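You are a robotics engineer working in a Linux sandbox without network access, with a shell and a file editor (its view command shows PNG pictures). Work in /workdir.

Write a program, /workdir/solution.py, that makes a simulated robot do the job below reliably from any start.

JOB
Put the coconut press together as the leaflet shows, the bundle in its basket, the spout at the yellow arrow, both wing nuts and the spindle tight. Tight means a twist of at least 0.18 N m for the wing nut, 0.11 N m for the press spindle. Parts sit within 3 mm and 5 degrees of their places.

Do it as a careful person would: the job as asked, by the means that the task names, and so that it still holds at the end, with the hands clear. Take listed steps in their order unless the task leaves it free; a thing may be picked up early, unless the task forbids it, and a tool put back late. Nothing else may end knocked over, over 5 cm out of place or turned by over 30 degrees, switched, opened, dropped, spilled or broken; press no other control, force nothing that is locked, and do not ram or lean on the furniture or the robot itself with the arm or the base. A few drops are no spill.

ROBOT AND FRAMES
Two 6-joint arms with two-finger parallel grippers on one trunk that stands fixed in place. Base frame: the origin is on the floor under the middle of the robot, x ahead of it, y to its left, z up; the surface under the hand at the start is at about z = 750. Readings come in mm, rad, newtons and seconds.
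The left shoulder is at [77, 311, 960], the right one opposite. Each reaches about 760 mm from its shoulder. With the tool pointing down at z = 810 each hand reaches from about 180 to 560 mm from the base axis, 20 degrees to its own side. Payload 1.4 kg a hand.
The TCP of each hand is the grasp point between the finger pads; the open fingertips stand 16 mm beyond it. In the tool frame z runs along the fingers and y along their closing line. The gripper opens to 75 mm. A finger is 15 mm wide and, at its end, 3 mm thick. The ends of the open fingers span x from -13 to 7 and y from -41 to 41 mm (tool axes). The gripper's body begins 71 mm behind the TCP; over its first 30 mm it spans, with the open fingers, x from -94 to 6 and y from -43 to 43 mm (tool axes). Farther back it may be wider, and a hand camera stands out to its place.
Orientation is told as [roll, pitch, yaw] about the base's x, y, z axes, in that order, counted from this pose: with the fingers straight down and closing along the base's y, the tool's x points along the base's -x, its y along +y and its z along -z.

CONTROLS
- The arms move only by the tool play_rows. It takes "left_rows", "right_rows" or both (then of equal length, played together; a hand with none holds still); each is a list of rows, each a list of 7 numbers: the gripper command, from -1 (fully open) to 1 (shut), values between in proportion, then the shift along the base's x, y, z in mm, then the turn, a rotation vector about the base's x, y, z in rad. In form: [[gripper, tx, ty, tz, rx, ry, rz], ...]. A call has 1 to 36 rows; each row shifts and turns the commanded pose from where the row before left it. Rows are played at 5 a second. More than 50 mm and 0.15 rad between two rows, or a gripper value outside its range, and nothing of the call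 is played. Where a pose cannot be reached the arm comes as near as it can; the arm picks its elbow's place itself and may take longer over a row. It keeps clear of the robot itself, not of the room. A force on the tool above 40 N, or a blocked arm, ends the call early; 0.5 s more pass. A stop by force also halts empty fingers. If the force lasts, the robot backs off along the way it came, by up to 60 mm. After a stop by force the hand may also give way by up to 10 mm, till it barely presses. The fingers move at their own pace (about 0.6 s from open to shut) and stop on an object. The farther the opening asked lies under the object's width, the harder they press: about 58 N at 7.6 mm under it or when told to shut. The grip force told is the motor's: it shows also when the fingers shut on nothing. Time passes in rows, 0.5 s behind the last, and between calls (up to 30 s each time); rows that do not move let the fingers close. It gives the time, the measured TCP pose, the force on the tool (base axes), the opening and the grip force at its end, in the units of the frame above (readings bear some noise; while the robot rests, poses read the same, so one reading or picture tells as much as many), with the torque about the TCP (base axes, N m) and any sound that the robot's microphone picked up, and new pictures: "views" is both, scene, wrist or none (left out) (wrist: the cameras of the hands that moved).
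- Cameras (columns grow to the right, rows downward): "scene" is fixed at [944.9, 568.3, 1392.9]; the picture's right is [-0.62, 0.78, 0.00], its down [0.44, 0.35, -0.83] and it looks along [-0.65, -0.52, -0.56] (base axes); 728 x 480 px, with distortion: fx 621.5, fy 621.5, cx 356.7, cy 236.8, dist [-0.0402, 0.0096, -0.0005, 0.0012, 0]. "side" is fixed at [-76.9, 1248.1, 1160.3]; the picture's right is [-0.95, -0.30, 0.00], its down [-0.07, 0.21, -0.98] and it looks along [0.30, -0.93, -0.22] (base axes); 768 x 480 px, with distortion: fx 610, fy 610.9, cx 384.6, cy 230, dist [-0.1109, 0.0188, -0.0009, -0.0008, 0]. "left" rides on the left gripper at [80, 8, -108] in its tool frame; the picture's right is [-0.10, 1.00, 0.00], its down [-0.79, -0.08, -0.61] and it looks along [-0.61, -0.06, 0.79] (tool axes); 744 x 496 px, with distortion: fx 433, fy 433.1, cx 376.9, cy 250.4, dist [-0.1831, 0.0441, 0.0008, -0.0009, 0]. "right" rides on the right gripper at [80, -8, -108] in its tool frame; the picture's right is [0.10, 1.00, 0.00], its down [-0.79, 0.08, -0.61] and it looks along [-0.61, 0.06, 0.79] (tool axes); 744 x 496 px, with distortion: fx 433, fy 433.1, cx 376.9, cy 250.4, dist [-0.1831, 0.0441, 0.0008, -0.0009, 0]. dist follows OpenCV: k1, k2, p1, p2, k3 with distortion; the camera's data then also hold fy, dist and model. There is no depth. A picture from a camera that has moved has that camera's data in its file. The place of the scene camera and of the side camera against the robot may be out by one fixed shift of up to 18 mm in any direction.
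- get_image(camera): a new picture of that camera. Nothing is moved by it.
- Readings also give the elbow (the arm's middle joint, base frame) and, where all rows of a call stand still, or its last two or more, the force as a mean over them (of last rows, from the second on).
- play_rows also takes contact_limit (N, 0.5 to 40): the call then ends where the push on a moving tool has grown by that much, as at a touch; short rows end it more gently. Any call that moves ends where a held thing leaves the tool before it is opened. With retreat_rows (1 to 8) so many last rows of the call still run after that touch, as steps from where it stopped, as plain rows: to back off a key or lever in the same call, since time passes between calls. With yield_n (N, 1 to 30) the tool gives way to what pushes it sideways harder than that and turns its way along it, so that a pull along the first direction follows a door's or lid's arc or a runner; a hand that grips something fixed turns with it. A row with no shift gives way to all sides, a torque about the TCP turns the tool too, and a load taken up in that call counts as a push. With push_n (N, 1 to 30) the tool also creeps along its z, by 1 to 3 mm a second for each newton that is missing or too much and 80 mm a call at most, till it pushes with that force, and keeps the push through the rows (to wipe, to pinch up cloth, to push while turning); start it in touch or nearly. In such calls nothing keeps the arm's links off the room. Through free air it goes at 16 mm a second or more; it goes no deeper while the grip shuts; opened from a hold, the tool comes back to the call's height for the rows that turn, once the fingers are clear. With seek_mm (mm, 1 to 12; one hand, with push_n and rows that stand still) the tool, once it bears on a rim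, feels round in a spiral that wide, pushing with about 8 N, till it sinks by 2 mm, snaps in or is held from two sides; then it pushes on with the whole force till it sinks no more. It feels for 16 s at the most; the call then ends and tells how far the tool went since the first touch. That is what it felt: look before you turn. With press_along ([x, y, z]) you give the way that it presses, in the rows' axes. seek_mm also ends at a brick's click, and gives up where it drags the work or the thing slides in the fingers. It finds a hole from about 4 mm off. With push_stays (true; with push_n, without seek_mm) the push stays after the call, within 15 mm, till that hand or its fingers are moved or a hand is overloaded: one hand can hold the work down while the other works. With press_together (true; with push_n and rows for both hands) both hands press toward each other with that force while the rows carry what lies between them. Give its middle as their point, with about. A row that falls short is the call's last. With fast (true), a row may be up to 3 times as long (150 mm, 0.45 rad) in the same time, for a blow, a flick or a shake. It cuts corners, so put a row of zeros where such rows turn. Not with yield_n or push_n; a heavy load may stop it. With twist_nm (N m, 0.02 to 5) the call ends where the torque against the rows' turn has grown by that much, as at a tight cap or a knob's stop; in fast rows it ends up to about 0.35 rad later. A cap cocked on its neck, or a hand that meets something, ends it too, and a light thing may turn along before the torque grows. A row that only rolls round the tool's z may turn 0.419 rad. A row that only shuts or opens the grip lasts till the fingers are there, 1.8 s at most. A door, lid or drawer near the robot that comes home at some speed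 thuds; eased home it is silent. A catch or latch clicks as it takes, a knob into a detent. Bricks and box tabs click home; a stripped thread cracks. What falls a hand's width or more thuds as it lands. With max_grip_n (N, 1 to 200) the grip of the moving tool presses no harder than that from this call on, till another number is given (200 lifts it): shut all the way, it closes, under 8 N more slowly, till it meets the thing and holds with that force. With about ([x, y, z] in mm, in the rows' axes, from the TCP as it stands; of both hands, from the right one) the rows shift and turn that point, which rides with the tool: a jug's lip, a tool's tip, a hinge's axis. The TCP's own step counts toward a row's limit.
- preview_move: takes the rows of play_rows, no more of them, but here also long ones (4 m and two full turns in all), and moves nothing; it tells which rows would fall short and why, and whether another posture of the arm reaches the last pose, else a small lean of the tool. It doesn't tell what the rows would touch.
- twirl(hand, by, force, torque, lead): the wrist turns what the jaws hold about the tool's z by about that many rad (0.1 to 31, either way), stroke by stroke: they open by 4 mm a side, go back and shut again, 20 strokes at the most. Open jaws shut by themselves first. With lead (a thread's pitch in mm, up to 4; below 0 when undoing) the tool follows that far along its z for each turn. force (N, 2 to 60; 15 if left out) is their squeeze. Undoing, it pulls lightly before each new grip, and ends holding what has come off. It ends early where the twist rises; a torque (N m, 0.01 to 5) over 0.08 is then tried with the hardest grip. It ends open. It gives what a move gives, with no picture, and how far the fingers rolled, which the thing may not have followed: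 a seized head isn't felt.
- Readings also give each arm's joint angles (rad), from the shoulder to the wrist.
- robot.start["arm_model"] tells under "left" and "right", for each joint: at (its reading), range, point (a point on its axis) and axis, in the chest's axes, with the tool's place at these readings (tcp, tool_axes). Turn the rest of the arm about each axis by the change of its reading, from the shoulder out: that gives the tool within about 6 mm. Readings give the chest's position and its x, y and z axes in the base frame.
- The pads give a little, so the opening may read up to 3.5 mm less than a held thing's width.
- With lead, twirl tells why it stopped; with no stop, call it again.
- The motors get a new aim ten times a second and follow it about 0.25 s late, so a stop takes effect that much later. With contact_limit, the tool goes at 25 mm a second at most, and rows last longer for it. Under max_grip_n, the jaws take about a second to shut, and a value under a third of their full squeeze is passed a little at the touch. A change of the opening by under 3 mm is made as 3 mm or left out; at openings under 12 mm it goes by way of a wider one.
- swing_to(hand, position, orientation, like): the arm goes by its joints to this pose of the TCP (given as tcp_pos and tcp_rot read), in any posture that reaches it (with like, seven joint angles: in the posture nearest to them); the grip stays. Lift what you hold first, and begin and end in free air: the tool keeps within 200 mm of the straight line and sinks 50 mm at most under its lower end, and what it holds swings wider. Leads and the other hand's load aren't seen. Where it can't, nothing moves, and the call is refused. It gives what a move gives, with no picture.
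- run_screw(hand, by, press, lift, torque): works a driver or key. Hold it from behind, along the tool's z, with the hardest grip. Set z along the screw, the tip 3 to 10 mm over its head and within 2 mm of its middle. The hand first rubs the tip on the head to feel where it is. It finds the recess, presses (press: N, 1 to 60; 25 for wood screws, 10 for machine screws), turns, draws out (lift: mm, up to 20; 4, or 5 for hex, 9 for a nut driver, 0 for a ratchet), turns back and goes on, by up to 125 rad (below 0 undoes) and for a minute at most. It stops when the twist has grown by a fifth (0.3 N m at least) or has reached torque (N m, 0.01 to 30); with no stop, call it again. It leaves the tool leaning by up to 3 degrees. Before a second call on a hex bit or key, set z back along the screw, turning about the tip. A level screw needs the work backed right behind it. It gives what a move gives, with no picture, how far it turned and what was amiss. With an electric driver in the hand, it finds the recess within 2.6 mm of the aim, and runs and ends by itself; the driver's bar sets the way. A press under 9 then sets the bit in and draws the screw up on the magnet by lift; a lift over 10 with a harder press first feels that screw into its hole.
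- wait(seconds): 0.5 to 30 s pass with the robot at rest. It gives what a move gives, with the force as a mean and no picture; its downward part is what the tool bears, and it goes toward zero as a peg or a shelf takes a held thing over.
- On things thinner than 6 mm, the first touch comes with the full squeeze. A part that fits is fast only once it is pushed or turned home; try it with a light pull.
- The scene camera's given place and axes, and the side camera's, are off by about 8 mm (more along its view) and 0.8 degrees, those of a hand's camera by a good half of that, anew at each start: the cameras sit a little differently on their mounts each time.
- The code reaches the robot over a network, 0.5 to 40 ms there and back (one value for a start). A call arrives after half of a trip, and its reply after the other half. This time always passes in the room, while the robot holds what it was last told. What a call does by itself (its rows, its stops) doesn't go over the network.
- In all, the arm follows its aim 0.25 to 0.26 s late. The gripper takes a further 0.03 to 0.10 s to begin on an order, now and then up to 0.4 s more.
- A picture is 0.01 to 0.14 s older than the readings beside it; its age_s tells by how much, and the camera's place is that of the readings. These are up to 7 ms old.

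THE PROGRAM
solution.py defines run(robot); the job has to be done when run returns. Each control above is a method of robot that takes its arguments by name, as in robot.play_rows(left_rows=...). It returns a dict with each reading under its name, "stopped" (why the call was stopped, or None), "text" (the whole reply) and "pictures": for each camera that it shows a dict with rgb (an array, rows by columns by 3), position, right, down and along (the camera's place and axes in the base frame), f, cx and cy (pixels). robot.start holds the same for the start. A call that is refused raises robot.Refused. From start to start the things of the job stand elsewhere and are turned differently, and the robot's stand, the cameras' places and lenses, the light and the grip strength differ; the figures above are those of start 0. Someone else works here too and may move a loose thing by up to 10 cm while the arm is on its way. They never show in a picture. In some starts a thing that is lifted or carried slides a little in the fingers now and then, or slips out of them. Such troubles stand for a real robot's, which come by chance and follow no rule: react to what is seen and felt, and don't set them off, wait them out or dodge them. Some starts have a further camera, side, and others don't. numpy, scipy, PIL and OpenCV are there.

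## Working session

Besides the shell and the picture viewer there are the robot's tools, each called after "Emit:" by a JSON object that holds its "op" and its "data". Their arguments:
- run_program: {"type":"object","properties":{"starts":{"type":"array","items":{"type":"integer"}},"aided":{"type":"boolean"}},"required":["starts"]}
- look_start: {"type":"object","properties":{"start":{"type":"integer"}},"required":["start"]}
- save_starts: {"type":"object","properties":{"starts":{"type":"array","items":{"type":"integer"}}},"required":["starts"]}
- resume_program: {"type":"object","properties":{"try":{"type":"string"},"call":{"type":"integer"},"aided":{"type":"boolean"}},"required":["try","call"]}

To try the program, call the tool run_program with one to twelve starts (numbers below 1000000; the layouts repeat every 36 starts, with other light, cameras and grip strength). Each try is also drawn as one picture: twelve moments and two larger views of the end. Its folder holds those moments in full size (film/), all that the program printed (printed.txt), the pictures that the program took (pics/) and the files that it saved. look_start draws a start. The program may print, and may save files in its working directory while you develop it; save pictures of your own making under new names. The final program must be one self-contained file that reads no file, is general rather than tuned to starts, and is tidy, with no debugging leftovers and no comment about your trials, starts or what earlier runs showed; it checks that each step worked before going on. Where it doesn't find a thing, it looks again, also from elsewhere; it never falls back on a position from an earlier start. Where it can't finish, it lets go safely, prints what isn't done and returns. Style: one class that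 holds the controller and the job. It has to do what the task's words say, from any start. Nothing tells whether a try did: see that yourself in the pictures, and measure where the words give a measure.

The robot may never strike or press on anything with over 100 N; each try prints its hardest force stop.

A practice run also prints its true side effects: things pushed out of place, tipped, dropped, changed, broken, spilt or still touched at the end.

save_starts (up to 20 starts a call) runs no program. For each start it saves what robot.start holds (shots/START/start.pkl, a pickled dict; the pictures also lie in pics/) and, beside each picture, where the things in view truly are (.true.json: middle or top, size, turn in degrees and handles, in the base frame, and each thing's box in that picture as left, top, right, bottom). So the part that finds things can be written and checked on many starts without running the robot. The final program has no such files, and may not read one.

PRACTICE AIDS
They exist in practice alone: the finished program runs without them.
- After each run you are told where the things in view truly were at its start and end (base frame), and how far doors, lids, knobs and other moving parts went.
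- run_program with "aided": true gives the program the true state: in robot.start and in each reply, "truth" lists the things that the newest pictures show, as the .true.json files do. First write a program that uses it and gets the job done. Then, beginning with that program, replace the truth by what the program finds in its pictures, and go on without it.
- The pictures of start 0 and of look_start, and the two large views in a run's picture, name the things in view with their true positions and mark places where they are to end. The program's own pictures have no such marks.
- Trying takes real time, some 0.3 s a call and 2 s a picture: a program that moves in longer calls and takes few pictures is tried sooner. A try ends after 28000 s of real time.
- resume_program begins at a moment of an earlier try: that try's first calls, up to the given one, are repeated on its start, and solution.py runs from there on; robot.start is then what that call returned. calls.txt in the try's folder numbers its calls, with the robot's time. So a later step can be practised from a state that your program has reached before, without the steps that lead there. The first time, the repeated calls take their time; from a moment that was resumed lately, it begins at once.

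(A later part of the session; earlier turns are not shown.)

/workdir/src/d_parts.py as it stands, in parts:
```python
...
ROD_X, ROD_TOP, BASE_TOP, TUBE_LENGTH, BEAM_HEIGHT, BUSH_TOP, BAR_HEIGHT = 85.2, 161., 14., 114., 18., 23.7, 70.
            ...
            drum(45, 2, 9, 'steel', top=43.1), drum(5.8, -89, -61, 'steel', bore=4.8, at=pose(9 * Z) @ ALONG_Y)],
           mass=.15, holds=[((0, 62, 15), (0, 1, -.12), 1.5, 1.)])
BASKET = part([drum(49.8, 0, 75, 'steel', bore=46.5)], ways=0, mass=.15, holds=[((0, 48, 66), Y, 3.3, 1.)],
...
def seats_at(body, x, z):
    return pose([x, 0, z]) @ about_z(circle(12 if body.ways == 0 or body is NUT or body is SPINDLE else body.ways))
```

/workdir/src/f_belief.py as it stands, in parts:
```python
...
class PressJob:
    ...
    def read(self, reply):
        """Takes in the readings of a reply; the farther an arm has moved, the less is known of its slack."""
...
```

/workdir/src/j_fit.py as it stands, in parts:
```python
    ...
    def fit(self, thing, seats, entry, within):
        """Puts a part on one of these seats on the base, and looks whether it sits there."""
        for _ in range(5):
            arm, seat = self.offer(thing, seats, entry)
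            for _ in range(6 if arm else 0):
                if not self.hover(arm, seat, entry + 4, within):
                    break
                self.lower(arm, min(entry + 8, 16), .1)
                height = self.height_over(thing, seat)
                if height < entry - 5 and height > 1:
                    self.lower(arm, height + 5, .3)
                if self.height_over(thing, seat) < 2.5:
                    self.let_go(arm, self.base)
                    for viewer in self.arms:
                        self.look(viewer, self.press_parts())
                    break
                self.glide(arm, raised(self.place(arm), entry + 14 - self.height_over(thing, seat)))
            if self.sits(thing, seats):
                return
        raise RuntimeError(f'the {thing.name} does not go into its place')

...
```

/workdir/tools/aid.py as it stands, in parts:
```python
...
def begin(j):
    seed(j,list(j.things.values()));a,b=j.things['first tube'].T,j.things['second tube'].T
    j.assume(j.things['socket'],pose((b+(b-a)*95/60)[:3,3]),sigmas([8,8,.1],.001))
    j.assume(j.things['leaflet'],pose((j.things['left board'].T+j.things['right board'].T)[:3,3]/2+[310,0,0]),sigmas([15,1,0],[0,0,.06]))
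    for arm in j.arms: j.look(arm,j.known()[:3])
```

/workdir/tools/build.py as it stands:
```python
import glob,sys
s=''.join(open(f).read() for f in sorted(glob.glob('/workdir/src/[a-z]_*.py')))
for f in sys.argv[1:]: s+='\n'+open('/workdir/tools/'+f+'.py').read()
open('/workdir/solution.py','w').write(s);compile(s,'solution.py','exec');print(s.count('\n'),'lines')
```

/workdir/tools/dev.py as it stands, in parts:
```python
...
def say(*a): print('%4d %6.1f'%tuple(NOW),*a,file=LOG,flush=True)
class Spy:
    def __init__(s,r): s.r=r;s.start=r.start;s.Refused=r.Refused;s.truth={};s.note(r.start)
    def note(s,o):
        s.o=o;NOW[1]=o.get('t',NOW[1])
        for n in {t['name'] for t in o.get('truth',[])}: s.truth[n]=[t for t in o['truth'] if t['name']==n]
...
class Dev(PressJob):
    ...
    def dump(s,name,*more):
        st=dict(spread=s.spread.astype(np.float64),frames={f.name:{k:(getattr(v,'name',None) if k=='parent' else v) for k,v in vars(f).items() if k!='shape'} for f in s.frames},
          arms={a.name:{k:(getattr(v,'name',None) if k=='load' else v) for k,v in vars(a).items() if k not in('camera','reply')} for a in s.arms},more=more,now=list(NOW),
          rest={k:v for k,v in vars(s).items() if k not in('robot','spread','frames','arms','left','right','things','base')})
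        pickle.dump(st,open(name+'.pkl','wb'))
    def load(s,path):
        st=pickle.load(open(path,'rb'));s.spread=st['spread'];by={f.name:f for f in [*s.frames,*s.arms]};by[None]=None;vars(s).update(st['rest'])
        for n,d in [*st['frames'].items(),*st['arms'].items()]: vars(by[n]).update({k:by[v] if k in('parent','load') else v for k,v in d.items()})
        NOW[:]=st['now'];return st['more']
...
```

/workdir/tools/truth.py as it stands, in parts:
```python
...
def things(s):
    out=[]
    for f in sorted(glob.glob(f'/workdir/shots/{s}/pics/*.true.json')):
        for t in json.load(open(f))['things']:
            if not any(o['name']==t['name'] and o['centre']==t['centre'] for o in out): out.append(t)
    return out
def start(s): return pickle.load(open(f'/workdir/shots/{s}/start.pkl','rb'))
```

View /workdir/start0/pics/000_scene.png

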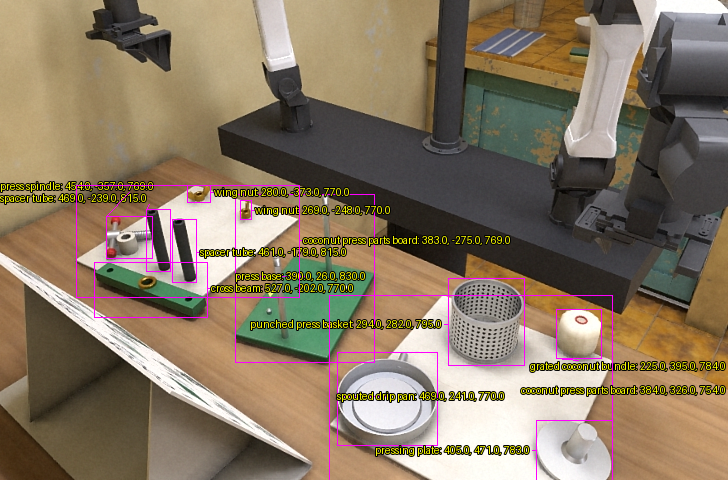

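```bash
cd /workdir && ls runs/ runs/011_start0 | head -80; grep -v " see " runs/011_start0/log.txt | grep -v "  miss" | head -60
```

```text
runs/:
003_start0
004_start0
005_start0
005_start1
005_start11
006_start0
007_start0
007_start11
008_start0
009_start0
010_start0
011_start0

runs/011_start0:
calls.txt
cp_basket.pkl
cp_pan.pkl
film
film.png
log.txt
pics
printed.txt
s0001.pkl
s0002.pkl
s0005.pkl
s0007.pkl
s0009.pkl
s0012.pkl
s0014.pkl
s0015.pkl
s0016.pkl
s0024.pkl
s0025.pkl
s0031.pkl
s0032.pkl
s0034.pkl
s0036.pkl
s0038.pkl
s0041.pkl
s0043.pkl
s0045.pkl
s0046.pkl
s0050.pkl
s0051.pkl
s0057.pkl
s0058.pkl
s0061.pkl
s0063.pkl
s0065.pkl
s0068.pkl
s0070.pkl
s0072.pkl
s0073.pkl
s0078.pkl
s0079.pkl
s0083.pkl
s0084.pkl
s0089.pkl
s0090.pkl
s0098.pkl
s0099.pkl
s0102.pkl
s0104.pkl
s0106.pkl
s0110.pkl
s0112.pkl
s0114.pkl
s0115.pkl
s0120.pkl
s0121.pkl
s0127.pkl
s0128.pkl
s0131.pkl
s0133.pkl
s0135.pkl
s0138.pkl
s0140.pkl
s0142.pkl
s0143.pkl
   2    0.0 ===== pan
   3    2.4 travel r [ 298. -414. 1044.]  err [-0.4 0.8 -1.5 0.4 0.4 -0.2] cpu0.0
   4    6.0 travel l [461. 249. 913.]  err [-0.0 0.4 1.0 0.1 -0.2 -0.1] cpu0.0
   5    6.0 plan_grip pan => left m0.77 tcp[-17. -61.  26.] z[ 0.13 -0.19 -0.97] x[-0.06  0.98 -0.2 ] stopNone cpu0.3
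   6    8.3 travel l [413. 249. 824.]  err [-0.4 0.2 -1.3 0.1 0.3 -0.2] cpu0.1
  12   14.6 take left pan => (True, 'F[ 0.8  0.6 -3.1] M[0.   0.06 0.  ] o3.0', '[-2.0 -6.2 7.7 8.4 -0.2 0.5]', array([ -1., -21., -12., -12.,  -5.,  -3.])) cpu0.6
  13   22.3 travel l [393. -41. 817.]  err [1.4 -5.0 1.1 -1.2 -0.5 -0.1] cpu2.0
  26   35.4 lower left => 11.5 of 16.0 F[-0.6  0.6  0.5] M[-0.05  0.13 -0.01] o3.0 rel[-0.6 -0.4 15.8 0.1 0.5 -0.1] cpu0.0
  27   36.7 lower left => 0.3 of 6.8 F[ 2.1 -2.8  3.5] M[0.06 0.22 0.07] o3.0 rel[-0.4 -1.1 15.3 -0.2 0.4 -0.0] cpu0.0
  32   40.8 sits pan => (True, array([ 0.54, -0.22, 15.64]), 'y0.4 l0.4') cpu0.0
  32   40.8 ===== basket
  33   44.2 travel l [309. 258. 911.]  err [-0.7 -0.1 -0.5 -0.1 0.3 -0.1] cpu0.1
  34   44.2 plan_grip basket => left m0.97 tcp[-10. -47.  69.] z[-0.01 -0.21 -0.98] x[ 0.07  0.98 -0.21] stopNone cpu1.1
  35   48.3 travel l [342. 290. 870.]  err [-0.2 -0.6 0.0 -0.1 0.1 -0.0] cpu0.0
  41   54.6 take left basket => (True, 'F[ 0.6  0.5 -3. ] M[ 0.02 -0.11  0.01] o4.2', '[-4.0 -0.8 -0.8 1.1 0.1 -0.2]', array([  2., -16., -12.,  13.,  -1.,   0.])) cpu0.5
  42   61.1 travel l [356.  64. 874.]  err [-1.7 2.8 0.2 0.3 0.2 -0.1] cpu0.1
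  44   66.1 travel r [ 436. -133.  910.]  err [3.9 0.3 2.7 0.1 -1.2 0.0] cpu0.1
  52   73.2 lower left => 15.1 of 16.0 F[-0.1  0.  -0.6] M[ 0.07  0.09 -0.02] o4.2 rel[0.3 1.0 26.5 0.1 -0.0 -150.1] cpu0.0
  53   74.7 lower left => 8.4 of 15.5 F[0.9 0.7 6.1] M[ 0.09  0.12 -0.02] o4.2 rel[0.5 -0.2 18.2 -0.0 -0.2 -150.0] cpu0.0
  58   78.8 sits basket => (False, array([ 0.95, -0.02, 18.72]), 'y-149.8 l0.3') cpu0.0
  59   83.8 travel r [ 297. -416. 1044.]  err [-1.1 1.0 -1.0 0.1 0.5 0.3] cpu0.1
  60   87.1 travel l [412.  58. 908.]  err [-0.4 -0.3 1.6 -0.1 -0.2 0.0] cpu0.1
  61   87.1 plan_grip basket => left m0.98 tcp[-26.  41.  69.] z[-0.04 -0.18 -0.98] x[ 0.19  0.96 -0.18] stopNone cpu1.2
  62   96.0 travel l [439.  25. 879.]  err [0.1 0.8 0.5 0.2 -0.2 -0.1] cpu0.2
  68  102.3 take left basket => (True, 'F[ 0.6  0.7 -2.9] M[-0.03 -0.11 -0.02] o4.2', '[-2.5 -0.9 0.2 1.1 0.8 -0.3]', array([  3., -34.,   1.,  -0.,  -3.,   2.])) cpu0.7
  69  110.2 travel l [368.  71. 872.]  err [-1.9 3.0 -2.8 0.6 0.4 -0.3] cpu0.7
  71  115.4 travel r [382. -87. 867.]  err [-0.6 -0.7 -1.2 -0.1 0.4 -0.1] cpu0.1
  80  124.0 lower left => 16.7 of 16.0 F[ 0.5 -0.1 -1.2] M[0.08 0.06 0.  ] o4.2 rel[-0.7 1.1 27.1 -0.1 -0.2 -30.6] cpu0.0
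  81  125.5 lower left => 8.7 of 16.1 F[-1.3  0.2  3.6] M[0.07 0.14 0.01] o4.2 rel[0.2 -1.1 18.8 -0.4 -0.4 -30.5] cpu0.0
  93  139.0 lower left => 16.5 of 16.0 F[ 1.4 -1.2  0.4] M[ 0.07  0.09 -0.04] o4.2 rel[-0.8 0.2 26.8 -0.2 -0.1 -30.2] cpu0.0
  94  140.5 lower left => 9.0 of 15.8 F[ 0.8 -0.7  5. ] M[ 0.03  0.23 -0.03] o4.2 rel[-0.7 -0.4 17.9 -0.2 -0.2 -30.1] cpu0.0
  99  144.6 sits basket => (False, array([-1.5 ,  0.31, 19.31]), 'y-30.0 l0.2') cpu0.0
 100  149.7 travel r [ 298. -417. 1043.]  err [-0.5 0.2 -0.6 0.0 0.1 0.1] cpu0.1
 101  151.8 travel l [380.  47. 920.]  err [0.0 -0.4 2.1 -0.4 -0.0 0.1] cpu0.1
 102  151.8 plan_grip basket => left m0.97 tcp[-26.  41.  69.] z[ 0.19  0.06 -0.98] x[-0.93 -0.31 -0.2 ] stopNone cpu1.3
 103  155.1 travel l [364.  68. 877.]  err [0.1 0.5 -1.5 0.2 0.3 -0.1] cpu0.1
 110  162.7 take left basket => (True, 'F[-1.5  1.5 -3.4] M[ 0.06 -0.02  0.03] o4.2', '[-2.6 -1.9 -1.0 1.8 0.4 -0.5]', array([  2., -24., -10.,  -7.,  -3.,   2.])) cpu0.6
 111  164.3 travel l [369.  72. 875.]  err [-1.3 3.3 -0.1 0.3 0.4 -0.3] cpu0.1
 113  169.3 travel r [380. -83. 844.]  err [-1.4 -0.6 -1.1 -0.2 0.4 0.1] cpu0.1
 122  177.8 lower left => 14.6 of 16.0 F[ 0.  -0.2 -0.8] M[ 0.05  0.06 -0.03] o4.2 rel[-0.5 -0.2 27.2 0.1 -0.2 -30.8] cpu0.0
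 123  179.4 lower left => 9.2 of 16.2 F[ 0.2 -0.3  4.7] M[-0.02  0.19  0.02] o4.2 rel[0.7 -1.0 18.1 0.1 -0.6 -30.8] cpu0.0
 128  183.5 sits basket => (False, array([ 2.51,  5.37, 18.77]), 'y-30.7 l0.1') cpu0.0
 129  188.8 travel r [ 298. -417. 1044.]  err [-0.3 0.1 0.0 -0.1 0.0 0.2] cpu0.1
 130  191.0 travel l [354.  44. 921.]  err [-0.6 -0.5 -0.5 0.0 0.2 -0.3] cpu0.1
 131  191.0 plan_grip basket => left m0.97 tcp[-35.  32.  69.] z[ 0.17  0.11 -0.98] x[-0.82 -0.53 -0.2 ] stopNone cpu1.2
 132  194.5 travel l [357.  60. 881.]  err [0.8 0.2 2.3 -0.1 -0.2 -0.3] cpu0.1
 138  200.8 take left basket => (True, 'F[-0.6  0.1 -4. ] M[ 0.05  0.05 -0.01] o4.2', '[-2.9 -1.5 -0.3 1.4 0.3 -0.7]', array([ -1., -23.,  -6., -10.,  -2.,   2.])) cpu0.6
 139  202.4 travel l [359.  64. 876.]  err [-0.8 2.3 1.4 0.4 0.4 -0.1] cpu0.1
 141  207.7 travel r [ 457. -102.  890.]  err [2.7 0.7 0.3 0.1 -0.6 -0.1] cpu0.1
 154  222.3 lower left => 15.1 of 16.0 F[ 0.8  0.5 -0.2] M[ 0.04  0.04 -0.01] o4.2 rel[-0.3 -0.1 28.8 -0.0 -0.1 -29.7] cpu0.0
 155  223.9 lower left => 10.9 of 17.8 F[-0.4  1.   4.6] M[-0.08  0.16 -0.01] o4.2 rel[0.5 -0.6 18.0 -0.0 -0.3 -29.7] cpu0.0
 160  228.0 sits basket => (False, array([ 0.43, -0.37, 18.7 ]), 'y-28.4 l0.3') cpu0.0
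 161  233.5 travel r [ 297. -416. 1042.]  err [-1.7 0.8 -1.4 0.2 0.3 0.0] cpu0.1
 162  236.2 travel l [409.  46. 931.]  err [0.3 -0.1 2.7 -0.2 -0.6 0.0] cpu0.1
 163  236.2 plan_grip basket => right m0.98 tcp[-47.  10.  69.] z[ 0.1   0.16 -0.98] x[-0.41 -0.89 -0.19] stopNone cpu1.2
 164  240.8 travel l [ 301.  411. 1044.]  err [-1.7 -1.3 0.8 -0.1 0.5 0.0] cpu0.1
 165  245.0 travel r [340.  37. 877.]  err [-1.4 0.9 -0.7 0.2 -0.1 0.2] cpu0.1
 171  251.3 take right basket => (True, 'F[-0.3  0.2 -3.7] M[ 0.03  0.03 -0.02] o3.8', '[0.9 -1.2 7.7 1.3 0.3 -0.3]', array([ -1., -24., -15.,   4.,   4.,  -0.])) cpu0.7
 172  254.5 travel r [359.  63. 882.]  err [-2.0 0.7 -1.5 0.2 0.4 -0.1] cpu0.1
 174  258.9 travel l [415. 238. 876.]  err [2.9 -0.4 2.9 0.2 -0.6 -0.1] cpu0.0
```

```bash
cd /workdir && sed -i 's/holds=\[((0, 62, 15), (0, 1, -.12), 1.5, 1.)\]/holds=[((0, 62, 15), Y, 2.5, 1.)]/' src/d_parts.py && cat > tools/e7.py <<'E'
def main(j):
    begin(j)
    for n,x,z,entry,within in (('pan',0,15,8,.8),('basket',0,18,21,.8),('bundle',0,24,70,1),('plate',0,73,21,.7),('first tube',ROD_X,14,147,.5),('second tube',-ROD_X,14,147,.5),('beam',0,128,33,.6)):
        t=j.things[n];say('=====',n);j.dump('cp_'+n);j.fit(t,seats_at(t.shape,x,z),entry,within)
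    j.dump('cp_nut');say('===== end')
E
sed -i 's/for _ in range(5):\n            arm, seat/X/' src/j_fit.py
python3 - <<'E'
s=open('/workdir/src/j_fit.py').read()
s=s.replace("""        for _ in range(5):
            arm, seat = self.offer""","""        for _ in range(2):
            arm, seat = self.offer""")
open('/workdir/src/j_fit.py','w').write(s)
E
python3 tools/build.py dev aid e7
```

```text
1363 lines
```

Emit:
{"op": "run_program", "data": {"starts": [0], "aided": true}}

```text
start 0: the program ran to its end; ended at 474 s after 327 calls; force stops 0; side effects: press ram is still touched; picture: runs/012_start0/film.png
truly, at the start (base frame, mm): press base middle [390.0, 26.0, 830.0], turned 18.0 degrees; spouted drip pan middle [469.0, 241.0, 770.0], turned -70.0 degrees; punched press basket middle [294.0, 282.0, 795.0], turned 101.0 degrees; grated coconut bundle middle [225.0, 395.0, 784.0], turned -132.0 degrees; pressing plate middle [405.0, 471.0, 783.0], turned 98.0 degrees; spacer tube middle [461.0, -179.0, 815.0], turned -83.0 degrees; spacer tube middle [469.0, -239.0, 815.0], turned -83.0 degrees; cross beam middle [527.0, -202.0, 770.0], turned -79.0 degrees; wing nut middle [269.0, -248.0, 770.0], turned -149.0 degrees; wing nut middle [280.0, -373.0, 770.0], turned 165.0 degrees; press spindle middle [454.0, -357.0, 769.0], turned 51.0 degrees; coconut press parts board middle [384.0, 326.0, 754.0], turned -86.0 degrees; coconut press parts board middle [383.0, -275.0, 769.0], turned -83.0 degrees
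truly, at the end (base frame, mm): press base middle [390.0, 26.0, 830.0], turned 18.0 degrees; spouted drip pan middle [394.0, 13.0, 777.0], turned 18.0 degrees; punched press basket middle [391.0, 26.0, 806.0], turned -128.0 degrees; grated coconut bundle middle [389.0, 23.0, 800.0], turned -74.0 degrees; pressing plate middle [392.0, 26.0, 884.0], turned 140.0 degrees; spacer tube middle [461.0, -179.0, 815.0], turned -83.0 degrees; spacer tube middle [469.0, -239.0, 815.0], turned -83.0 degrees; cross beam middle [527.0, -202.0, 770.0], turned -79.0 degrees; wing nut middle [269.0, -248.0, 770.0], turned -149.0 degrees; wing nut middle [280.0, -373.0, 770.0], turned 165.0 degrees; press spindle middle [454.0, -357.0, 769.0], turned 51.0 degrees; coconut press leaflet middle [700.0, 16.0, 883.0], turned -90.0 degrees; coconut press parts board middle [383.0, -275.0, 769.0], turned -83.0 degrees; coconut press parts board middle [384.0, 326.0, 754.0], turned -86.0 degrees
Traceback (most recent call last):
  File "solution.py", line 1327, in run
    try: main(j)
         ~~~~^^^
  File "solution.py", line 1362, in main
    t=j.things[n];say('=====',n);j.dump('cp_'+n);j.fit(t,seats_at(t.shape,x,z),entry,within)
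                                                 ~~~~~^^^^^^^^^^^^^^^^^^^^^^^^^^^^^^^^^^^^^^
  File "solution.py", line 1271, in fit
    raise RuntimeError(f'the {thing.name} does not go into its place')
RuntimeError: the plate does not go into its place
```

```bash
cd /workdir && cat > tools/lg <<'E'
#!/bin/bash
# lg RUN [from] [to]
grep -v " see " /workdir/runs/$1*/log.txt | grep -v "  miss" | awk -v a=${2:-0} -v b=${3:-99999} '($1+0>=a && $1+0<=b) || $1!~/^[0-9]+$/' | cut -c1-${W:-190}
E
chmod +x tools/lg; tools/lg 012 | grep -v travel
```

```text
   2    0.0 ===== pan
   5    6.0 plan_grip pan => left m0.80 tcp[-15.  60.  26.] z[-0.01  0.   -1.  ] x[-0.57  0.82  0.01] stopNone cpu0.2
  11   14.8 take left pan => (False, 'F[ 0.2 -0.5 -3. ] M[ 0.03 -0.07 -0.01] o2.3', False, array([  0., -25., -13.,  16.,   5.,  -1.])) cpu0.4
  13   17.0 plan_grip pan => left m0.78 tcp[-1. 62. 26.] z[ 0.09 -0.17 -0.98] x[-0.43  0.88 -0.19] stopNone cpu0.1
  21   26.9 take left pan => (True, 'F[ 0.   0.1 -3.4] M[ 0.02 -0.11 -0.04] o3.8', '[-1.2 7.1 11.0 -13.4 -0.6 0.8]', array([  1., -31.,  -8.,  11.,   2.,   1.])) cpu0.5
  35   49.7 lower left => 12.1 of 16.0 F[-1.3 -0.2  2.5] M[0.16 0.01 0.04] o3.8 rel[0.1 -0.9 14.6 -0.1 0.0 -0.1] cpu0.0
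  40   53.6 sits pan => (True, array([-0.3 , -0.84, 14.82]), 'y-0.1 l0.4') cpu0.0
  40   53.6 ===== basket
  43   61.2 plan_grip basket => left m0.97 tcp[-10. -47.  69.] z[-0.01 -0.2  -0.98] x[ 0.07  0.98 -0.2 ] stopNone cpu1.1
  50   73.8 take left basket => (True, 'F[ 0.6 -0.2 -3.6] M[-0.02 -0.1   0.02] o4.2', '[-3.9 -0.9 -1.2 1.3 0.1 -0.3]', array([  1., -14., -11.,  10.,   0.,   2.])) cpu0.5
  66  100.3 lower left => 15.8 of 16.0 F[-0.3  0.2  0. ] M[0.09 0.1  0.01] o4.2 rel[0.4 0.6 28.2 0.1 0.2 -150.0] cpu0.0
  67  101.8 lower left => 10.2 of 15.2 F[ 0.8 -0.7  3.8] M[0.12 0.14 0.  ] o4.2 rel[1.1 -0.8 18.2 0.1 -0.3 -150.0] cpu0.0
  72  106.0 sits basket => (True, array([ 0.21, -1.04, 18.62]), 'y-149.0 l0.3') cpu0.0
  72  106.0 ===== bundle
  75  114.8 plan_grip bundle => left m0.20 tcp[-0. -1. 51.] z[ 0.16 -0.13 -0.98] x[-0.73  0.66 -0.2 ] stopNone cpu1.0
  83  129.9 take left bundle => (True, 'F[-0.5  0.4 -3. ] M[ 0.   -0.03  0.02] o55.5', '[2.4 1.2 -0.4 -1.3 -0.9 0.2]', array([-5., -8., -8., -4.,  1., -5.])) cpu0.5
  92  142.6 plan_grip bundle => left m0.06 tcp[ 0. -1. 43.] z[ 0.04  0.03 -1.  ] x[-0.54 -0.84 -0.05] stop[448.75 331.49 757.98] cpu11.4
 100  164.6 take left bundle => (True, 'F[ 0.3 -0.1 -1.4] M[ 0.   -0.03  0.  ] o55.1', '[2.4 0.1 0.1 0.2 0.1 -0.1]', array([ -2., -18., -13.,   9.,  -2.,  -0.])) cpu0.4
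 109  179.1 plan_grip bundle => left m0.06 tcp[-0.  1. 43.] z[-0.01 -0.   -1.  ] x[ 0.25 -0.97 -0.  ] stop[351.59 320.47 757.99] cpu11.0
 116  203.3 take left bundle => (True, 'F[-0.9  0.5 -2.9] M[ 0.01  0.01 -0.01] o54.7', '[0.9 -0.2 1.1 0.2 -0.6 0.3]', array([ -1., -16.,  -9.,   2.,  -3.,  -1.])) cpu0.4
 125  214.8 plan_grip bundle => left m0.25 tcp[-0.  1. 51.] z[-0.01  0.2  -0.98] x[ 0.07 -0.98 -0.2 ] stopNone cpu1.8
 132  226.9 take left bundle => (True, 'F[ 0.9 -0.6 -1.4] M[-0.04 -0.04  0.01] o54.7', '[-0.1 -0.1 -1.7 0.0 -1.1 0.1]', array([  0., -11.,  -7.,  -1.,  -0.,  -0.])) cpu0.4
 141  240.0 plan_grip bundle => left m0.24 tcp[-1. -0. 51.] z[-0.03  0.2  -0.98] x[ 0.16 -0.97 -0.2 ] stopNone cpu1.7
 148  252.4 take left bundle => (True, 'F[-0.9  0.9 -2.7] M[-0.01 -0.02  0.01] o54.7', '[0.2 -0.3 -0.5 0.1 0.5 0.0]', array([ -5.,  -6., -11.,   2.,  -4.,  -4.])) cpu0.4
 160  272.2 lower left => 15.8 of 16.0 F[ 1.3 -0.2 -0.3] M[ 0.04 -0.01  0.03] o54.3 rel[-1.0 -0.7 83.6 -0.0 -0.2 -90.2] cpu0.0
 161  274.4 lower left => 57.5 of 64.6 F[ 1.8 -1.   5.8] M[ 0.13 -0.02  0.07] o54.3 rel[-1.8 -0.6 26.0 -0.2 0.1 -90.3] cpu0.0
 166  278.5 sits bundle => (True, array([-2.15, -1.19, 24.94]), 'y-88.7 l1.9') cpu0.0
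 166  278.5 ===== plate
 169  286.6 plan_grip plate => left m0.99 tcp[-0.  1. 42.] z[ 0.   -0.17 -0.98] x[-0.92 -0.39  0.07] stopNone cpu1.9
 177  297.9 take left plate => (True, 'F[ 0.5 -0.3 -2.6] M[ 0.04 -0.03 -0.04] o22.8', '[-1.0 0.3 0.1 -0.5 -0.4 0.1]', array([ -0., -20., -12.,  11.,  -2.,  -1.])) cpu0.3
 189  316.5 lower left => 13.8 of 16.0 F[ 0.2  0.8 -0.2] M[0.01 0.01 0.  ] o22.8 rel[-0.3 0.3 83.1 -0.2 0.1 119.7] cpu0.0
 190  318.0 lower left => 7.4 of 15.1 F[ 1.1 -0.6  5.1] M[0.19 0.17 0.  ] o22.8 rel[-0.6 0.2 75.7 -0.2 0.1 119.6] cpu0.0
 198  325.5 lower left => 12.9 of 16.0 F[-0.1 -0.1  0. ] M[-0.02  0.04  0.  ] o22.8 rel[0.6 -1.4 85.5 -0.4 -0.0 119.9] cpu0.0
 199  327.0 lower left => 9.8 of 17.5 F[ 2.7 -0.5  5.6] M[ 0.19  0.1  -0.04] o22.8 rel[-0.2 -0.8 75.7 -0.1 -0.0 119.8] cpu0.0
 209  337.4 lower left => 14.0 of 16.0 F[-1.1  0.3 -0.3] M[ 0.04 -0.02 -0.01] o22.8 rel[-0.7 0.9 83.8 0.0 -0.1 120.1] cpu0.0
 210  338.9 lower left => 7.8 of 15.8 F[ 1.8 -0.1  4.8] M[ 0.21  0.06 -0.01] o22.8 rel[-1.0 0.3 75.9 -0.1 -0.1 120.0] cpu0.0
 221  350.9 lower left => 12.5 of 16.0 F[ 0.5 -0.7 -1.1] M[ 0.02 -0.04  0.02] o22.8 rel[0.9 -0.5 84.6 -0.4 0.4 120.2] cpu0.0
 222  352.4 lower left => 8.5 of 16.6 F[ 2.1 -1.2  6.1] M[0.27 0.03 0.03] o22.8 rel[-0.0 -0.1 76.1 -0.2 0.7 120.2] cpu0.0
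 234  365.9 lower left => 14.5 of 16.0 F[ 0.3  0.1 -0.7] M[0.01 0.04 0.02] o22.8 rel[-0.0 0.3 84.0 -0.0 0.0 120.0] cpu0.0
 235  367.5 lower left => 8.1 of 16.0 F[ 2.  -0.7  5.5] M[ 0.2   0.08 -0.04] o22.8 rel[-0.4 0.4 75.9 0.0 0.2 120.0] cpu0.0
 244  376.4 lower left => 15.1 of 16.0 F[ 0.2 -0.9 -0.9] M[0.02 0.01 0.02] o22.8 rel[-0.3 -0.1 82.7 -0.1 -0.1 120.3] cpu0.0
 245  378.0 lower left => 7.1 of 14.7 F[ 1.5 -1.5  4.2] M[ 0.21  0.03 -0.02] o22.8 rel[-0.3 -0.2 75.6 0.1 0.2 120.5] cpu0.0
 246  379.9 sits plate => (False, array([-2.64,  0.25, 42.2 ]), 'y104.9 l179.2') cpu0.0
 262  398.4 lower left => 13.0 of 16.0 F[-0.4  0.8 -0.8] M[-0.03  0.05 -0.03] o22.8 rel[-0.1 -1.1 83.6 -0.2 0.1 119.9] cpu0.0
 263  399.9 lower left => 8.0 of 15.6 F[ 1.4 -0.5  5.7] M[0.19 0.05 0.  ] o22.8 rel[-0.8 -0.9 75.6 -0.2 0.1 119.8] cpu0.0
 273  410.7 lower left => 15.7 of 16.0 F[ 0.1 -0.1 -1.7] M[ 0.01  0.02 -0.03] o22.8 rel[-0.9 -0.5 83.7 -0.3 0.2 120.1] cpu0.0
 274  412.2 lower left => 7.9 of 15.7 F[ 2.2 -0.2  4.8] M[ 0.18  0.1  -0.02] o22.8 rel[-0.8 -1.2 75.8 -0.4 0.2 120.1] cpu0.0
 285  424.2 lower left => 16.3 of 16.0 F[-0.6  0.9 -0.5] M[ 0.02  0.01 -0.02] o22.8 rel[-0.7 1.0 82.0 0.3 -0.2 120.0] cpu0.0
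 286  425.7 lower left => 6.1 of 14.0 F[0.6 0.7 4.8] M[ 0.19 -0.09 -0.01] o22.8 rel[-0.2 0.1 75.9 0.2 0.1 120.1] cpu0.0
 298  439.3 lower left => 14.8 of 16.0 F[-0.2  0.1 -0.1] M[ 0.03  0.01 -0.01] o22.8 rel[0.4 -0.1 84.4 0.0 -0.2 120.2] cpu0.0
 299  440.8 lower left => 8.8 of 16.4 F[ 1.9 -1.1  4.9] M[ 0.19 -0.09  0.  ] o22.8 rel[0.3 -0.4 75.6 -0.0 0.1 120.2] cpu0.0
 310  452.8 lower left => 16.3 of 16.0 F[-0.5  0.2 -1.1] M[0.04 0.03 0.01] o22.8 rel[0.2 0.7 81.2 0.4 -0.0 119.6] cpu0.0
 311  454.3 lower left => 5.3 of 13.2 F[ 0.2 -1.   4.3] M[ 0.17 -0.09  0.03] o22.8 rel[0.8 -0.2 75.9 0.0 0.2 119.6] cpu0.0
 325  470.9 lower left => 14.3 of 16.0 F[-0.8  0.2 -0.8] M[0.   0.03 0.01] o22.8 rel[0.6 0.8 83.7 -0.2 -0.1 119.9] cpu0.0
 326  472.4 lower left => 7.9 of 15.7 F[ 0.9 -1.6  5.8] M[0.16 0.02 0.04] o22.8 rel[0.4 0.5 75.8 -0.3 0.1 120.0] cpu0.0
 327  474.3 sits plate => (False, array([-2.67,  0.08, 41.57]), 'y107.0 l179.0') cpu0.0
 327  474.3 Traceback (most recent call last):
  File "solution.py", line 1327, in run
    try: main(j)
         ~~~~^^^
  File "solution.py", line 1362, in main
    t=j.things[n];say('=====',n);j.dump('cp_'+n);j.fit(t,seats_at(t.shape,x,z),entry,within)
                                                 ~~~~~^^^^^^^^^^^^^^^^^^^^^^^^^^^^^^^^^^^^^^
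  File "solution.py", line 1271, in fit
    raise RuntimeError(f'the {thing.name} does not go into its place')
RuntimeError: the plate does not go into its place

 327  474.3 cpu 51.973800525
```

```bash
cd /workdir && cat > tools/e7.py <<'E'
def main(j):
    j.load('/workdir/runs/012_start0/cp_plate.pkl')
    for n,x,z,entry,within in (('plate',0,75.7,18,.7),('first tube',ROD_X,14,147,.5),('second tube',-ROD_X,14,147,.5),('beam',0,128,33,.6)):
        t=j.things[n];say('=====',n);j.dump('cp_'+n);j.fit(t,seats_at(t.shape,x,z),entry,within)
    j.dump('cp_nut');say('===== end')
E
python3 tools/build.py dev aid e7; sed -n 164,168p runs/012_start0/calls.txt | cut -c1-200
```

```text
1363 lines
164 278.5 s play_rows
165 278.5 s get_image
166 278.7 s get_image
167 282.8 s play_rows
168 286.6 s play_rows
```

Emit:
{"op": "resume_program", "data": {"try": "012_start0", "call": 166, "aided": true}}

```text
start 0: the program crashed; ended at 279 s after 0 calls; force stops 0; side effects: none; picture: runs/013_start0/film.png
truly, at the start (base frame, mm): press base middle [390.0, 26.0, 830.0], turned 18.0 degrees; spouted drip pan middle [469.0, 241.0, 770.0], turned -70.0 degrees; punched press basket middle [294.0, 282.0, 795.0], turned 101.0 degrees; grated coconut bundle middle [225.0, 395.0, 784.0], turned -132.0 degrees; pressing plate middle [405.0, 471.0, 783.0], turned 98.0 degrees; spacer tube middle [461.0, -179.0, 815.0], turned -83.0 degrees; spacer tube middle [469.0, -239.0, 815.0], turned -83.0 degrees; cross beam middle [527.0, -202.0, 770.0], turned -79.0 degrees; wing nut middle [269.0, -248.0, 770.0], turned -149.0 degrees; wing nut middle [280.0, -373.0, 770.0], turned 165.0 degrees; press spindle middle [454.0, -357.0, 769.0], turned 51.0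 degrees; coconut press parts board middle [384.0, 326.0, 754.0], turned -86.0 degrees; coconut press parts board middle [383.0, -275.0, 769.0], turned -83.0 degrees
truly, at the end (base frame, mm): press base middle [390.0, 26.0, 830.0], turned 18.0 degrees; spouted drip pan middle [394.0, 13.0, 777.0], turned 18.0 degrees; punched press basket middle [390.0, 26.0, 806.0], turned -127.0 degrees; grated coconut bundle middle [389.0, 25.0, 800.0], turned -75.0 degrees; pressing plate middle [405.0, 471.0, 782.0], turned 98.0 degrees; spacer tube middle [461.0, -179.0, 815.0], turned -83.0 degrees; spacer tube middle [469.0, -239.0, 815.0], turned -83.0 degrees; cross beam middle [527.0, -202.0, 770.0], turned -79.0 degrees; wing nut middle [269.0, -248.0, 770.0], turned -149.0 degrees; wing nut middle [280.0, -373.0, 770.0], turned 165.0 degrees; press spindle middle [454.0, -357.0, 769.0], turned 51.0 degrees; coconut press parts board middle [383.0, -275.0, 769.0], turned -83.0 degrees; coconut press leaflet middle [700.0, 16.0, 883.0], turned -90.0 degrees; coconut press parts board middle [384.0, 326.0, 754.0], turned -86.0 degrees
Traceback (most recent call last):
  File "solution.py", line 1326, in run
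    j=Dev(Spy(robot))
  File "solution.py", line 715, in __init__
    self.arms = self.left, self.right = self.add_arm('left', 1), self.add_arm('right', -1)
                                        ~~~~~~~~~~~~^^^^^^^^^^^
  File "solution.py", line 737, in add_arm
    mount = inverse(tool) @ told_pose(self.robot.start['pictures'][name])
                                      ~~~~~~~~~~~~~~~~~~~~~~~~~~~~^^^^^^
KeyError: 'left'
```

```bash
cd /workdir && python3 - <<'E'
s=open('/workdir/tools/dev.py').read()
s=s.replace("def __init__(s,r): s.r=r;s.start=r.start;s.Refused=r.Refused;s.truth={};s.note(r.start)",
"""def __init__(s,r):
        s.r=r;s.start=dict(r.start);s.Refused=r.Refused;s.truth={};s.note(r.start)
        if len(s.start.get('pictures',{}))<3: s.start['pictures']=pickle.load(open('/workdir/shots/0/start.pkl','rb'))['pictures']""")
open('/workdir/tools/dev.py','w').write(s)
E
python3 tools/build.py dev aid e7
```

```text
1365 lines
```

Emit:
{"op": "resume_program", "data": {"try": "012_start0", "call": 166, "aided": true}}

```text
start 0: the program ran to its end; ended at 620 s after 237 calls; force stops 0; side effects: press sleeve0 is still touched; picture: runs/014_start0/film.png
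truly, at the start (base frame, mm): press base middle [390.0, 26.0, 830.0], turned 18.0 degrees; spouted drip pan middle [469.0, 241.0, 770.0], turned -70.0 degrees; punched press basket middle [294.0, 282.0, 795.0], turned 101.0 degrees; grated coconut bundle middle [225.0, 395.0, 784.0], turned -132.0 degrees; pressing plate middle [405.0, 471.0, 783.0], turned 98.0 degrees; spacer tube middle [461.0, -179.0, 815.0], turned -83.0 degrees; spacer tube middle [469.0, -239.0, 815.0], turned -83.0 degrees; cross beam middle [527.0, -202.0, 770.0], turned -79.0 degrees; wing nut middle [269.0, -248.0, 770.0], turned -149.0 degrees; wing nut middle [280.0, -373.0, 770.0], turned 165.0 degrees; press spindle middle [454.0, -357.0, 769.0], turned 51.0 degrees; coconut press parts board middle [384.0, 326.0, 754.0], turned -86.0 degrees; coconut press parts board middle [383.0, -275.0, 769.0], turned -83.0 degrees
truly, at the end (base frame, mm): press base middle [390.0, 26.0, 830.0], turned 18.0 degrees; spouted drip pan middle [394.0, 13.0, 777.0], turned 18.0 degrees; punched press basket middle [390.0, 26.0, 806.0], turned -127.0 degrees; pressing plate middle [389.0, 26.0, 851.0], turned 137.0 degrees; spacer tube middle [471.0, 53.0, 983.0], turned -140.0 degrees; spacer tube middle [469.0, -239.0, 815.0], turned -83.0 degrees; cross beam middle [527.0, -202.0, 770.0], turned -79.0 degrees; wing nut middle [269.0, -248.0, 770.0], turned -149.0 degrees; wing nut middle [280.0, -373.0, 770.0], turned 165.0 degrees; press spindle middle [454.0, -357.0, 769.0], turned 51.0 degrees; coconut press parts board middle [384.0, 326.0, 754.0], turned -86.0 degrees; coconut press leaflet middle [700.0, 16.0, 883.0], turned -90.0 degrees; coconut press parts board middle [383.0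, -275.0, 769.0], turned -83.0 degrees
Traceback (most recent call last):
  File "solution.py", line 1329, in run
    try: main(j)
         ~~~~^^^
  File "solution.py", line 1364, in main
    t=j.things[n];say('=====',n);j.dump('cp_'+n);j.fit(t,seats_at(t.shape,x,z),entry,within)
                                                 ~~~~~^^^^^^^^^^^^^^^^^^^^^^^^^^^^^^^^^^^^^^
  File "solution.py", line 1271, in fit
    raise RuntimeError(f'the {thing.name} does not go into its place')
RuntimeError: the first tube does not go into its place
```

```bash
cd /workdir; tools/lg 014 | grep -v travel
```

```text
 166  278.5 ===== plate
 169  286.5 plan_grip plate => left m0.99 tcp[-0.  1. 42.] z[ 0.   -0.17 -0.98] x[-0.92 -0.39  0.07] stopNone cpu2.1
 177  298.1 take left plate => (True, 'F[ 2.   2.1 -3. ] M[ 0.01 -0.02 -0.03] o22.8', '[-1.4 0.4 -0.4 -0.6 -0.6 0.0]', array([  0., -22.,  -7.,  11.,  -2.,  -1.])) cpu0.4
 196  327.3 lower left => 15.1 of 16.0 F[ 0.3 -0.5 -0.6] M[ 0.   -0.01  0.02] o22.8 rel[-0.1 0.4 82.8 -0.2 -0.0 119.8] cpu0.0
 197  328.6 lower left => 7.2 of 12.1 F[-1.5  1.   1.5] M[ 0.11  0.04 -0.03] o22.8 rel[-0.6 0.6 75.6 0.0 0.1 120.0] cpu0.0
 202  332.7 sits plate => (True, array([-0.67,  0.53, 76.13]), 'y119.9 l0.1') cpu0.0
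 202  332.7 ===== first tube
 205  339.7 plan_grip first tube => right m0.63 tcp[  2.  -2. 103.] z[ 0.46  0.58 -0.67] x[-0.41 -0.53 -0.74] stopNone cpu1.3
 212  352.5 take right first tube => (True, 'F[-0.1 -0.9 -2.4] M[ 0.   -0.08  0.02] o18.6', '[1.9 -0.5 -2.1 0.1 1.1 -0.3]', array([ -1., -15., -15.,   5.,  -4.,  -2.])) cpu0.5
 228  375.3 lower right => 6.5 of 16.0 F[0.7 1.2 2.9] M[-0.11  0.18  0.03] o18.6 rel[94.3 2.8 159.2 2.3 -0.4 -120.2] cpu0.0
 240  388.5 lower right => 15.8 of 16.0 F[2.8 1.6 1. ] M[0.02 0.05 0.04] o18.6 rel[84.1 -0.8 149.3 -0.2 -0.1 -120.0] cpu0.0
 241  391.8 lower right => 128.2 of 140.3 F[-0.3 -0.4  0.6] M[-0.04  0.04  0.02] o18.6 rel[86.4 0.2 21.2 1.2 -0.5 -120.1] cpu0.0
 257  412.6 lower right => 14.5 of 16.0 F[2.4 2.1 0.3] M[-0.02 -0.04  0.  ] o18.6 rel[84.5 -0.5 150.9 -0.1 -0.1 -120.0] cpu0.0
 258  415.9 lower right => 130.7 of 141.9 F[-0.6  0.4  0.4] M[-0.06  0.05  0.02] o18.6 rel[86.1 -0.0 20.3 1.1 -0.3 -119.9] cpu0.0
 267  426.3 lower right => 14.9 of 16.0 F[1.8 2.2 0.4] M[-0.02  0.01  0.04] o18.6 rel[84.2 -0.6 150.6 -0.3 -0.1 -120.0] cpu0.0
 268  429.6 lower right => 129.6 of 141.6 F[ 0.2 -0.1  0.5] M[-0.06  0.02 -0.02] o18.6 rel[86.8 0.2 21.2 1.3 -0.3 -119.9] cpu0.0
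 280  444.4 lower right => 12.6 of 16.0 F[ 1.9  2.5 -0.6] M[-0.08  0.03  0.03] o18.6 rel[84.2 -0.3 151.3 -0.0 -0.3 -119.7] cpu0.0
 281  447.7 lower right => 130.5 of 142.3 F[ 0.3 -1.5  2.9] M[-0.1   0.11  0.01] o18.6 rel[87.0 0.2 21.0 1.4 -0.6 -119.9] cpu0.0
 291  462.4 lower right => 13.6 of 16.0 F[2.2 2.4 0.7] M[-0.03 -0.01 -0.03] o18.6 rel[84.7 0.0 152.1 0.2 -0.0 -120.1] cpu0.0
 292  465.7 lower right => 131.0 of 143.1 F[ 0.2 -0.5  1. ] M[-0.1   0.04 -0.02] o18.6 rel[86.5 1.0 21.2 1.4 -0.2 -120.2] cpu0.0
 293  469.2 sits first tube => (False, array([78.07,  0.1 , 67.22]), 'y-59.4 l128.6') cpu0.0
 314  496.1 lower right => 15.8 of 16.0 F[2.5 3.3 0.7] M[0.02 0.04 0.  ] o18.6 rel[84.1 -2.1 149.5 -0.2 -0.3 -150.2] cpu0.0
 315  499.4 lower right => 127.0 of 140.5 F[-0.6 -0.1  1. ] M[-0.07  0.02  0.03] o18.2 rel[85.0 -1.7 22.6 1.1 -0.3 -149.9] cpu0.0
 331  517.3 lower right => 15.7 of 16.0 F[0.  1.  0.3] M[-0.04  0.04  0.01] o18.2 rel[84.2 -2.1 150.4 0.1 -0.3 -150.2] cpu0.0
 332  520.6 lower right => 129.4 of 141.4 F[-0.2  1.1 -0.1] M[-0.06  0.02  0.03] o18.6 rel[86.2 -2.1 21.1 1.6 -0.4 -149.9] cpu0.0
 347  539.8 lower right => 14.0 of 16.0 F[2.2 2.7 0.8] M[-0.05  0.05 -0.02] o18.6 rel[83.9 -2.1 151.3 0.0 -0.3 -150.2] cpu0.0
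 348  543.1 lower right => 130.2 of 142.3 F[-1.4  0.4  0.3] M[-0.07  0.09  0.  ] o18.6 rel[85.4 -2.1 21.2 1.2 -0.3 -150.2] cpu0.0
 374  576.1 lower right => 17.1 of 16.0 F[2.2 3.8 0.4] M[-0.02  0.03  0.02] o18.2 rel[84.4 -2.3 149.6 -0.3 -0.2 -149.9] cpu0.0
 375  579.4 lower right => 129.5 of 140.6 F[-1.   0.2  0.5] M[-0.04  0.07  0.04] o18.2 rel[84.4 -2.0 20.1 0.7 -0.0 -149.9] cpu0.0
 385  594.0 lower right => 3.5 of 16.0 F[0.1 3.6 2.6] M[-0.04  0.14  0.03] o18.2 rel[89.9 1.5 161.3 2.3 0.2 -150.3] cpu0.0
 401  613.2 lower right => 14.1 of 16.0 F[2.  2.  0.9] M[ 0.    0.01 -0.03] o18.2 rel[84.8 -2.4 150.6 -0.1 -0.6 -149.9] cpu0.0
 402  616.5 lower right => 130.3 of 141.6 F[-0.3  0.2  0.9] M[-0.09  0.01 -0.07] o18.2 rel[85.0 -1.4 20.2 1.1 -0.3 -149.7] cpu0.0
 403  619.8 sits first tube => (False, array([86.16,  0.04, 63.91]), 'y-60.0 l126.2') cpu0.0
 403  619.8 Traceback (most recent call last):
  File "solution.py", line 1329, in run
    try: main(j)
         ~~~~^^^
  File "solution.py", line 1364, in main
    t=j.things[n];say('=====',n);j.dump('cp_'+n);j.fit(t,seats_at(t.shape,x,z),entry,within)
                                                 ~~~~~^^^^^^^^^^^^^^^^^^^^^^^^^^^^^^^^^^^^^^
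  File "solution.py", line 1271, in fit
    raise RuntimeError(f'the {thing.name} does not go into its place')
RuntimeError: the first tube does not go into its place

 403  619.8 cpu 12.972839928
```

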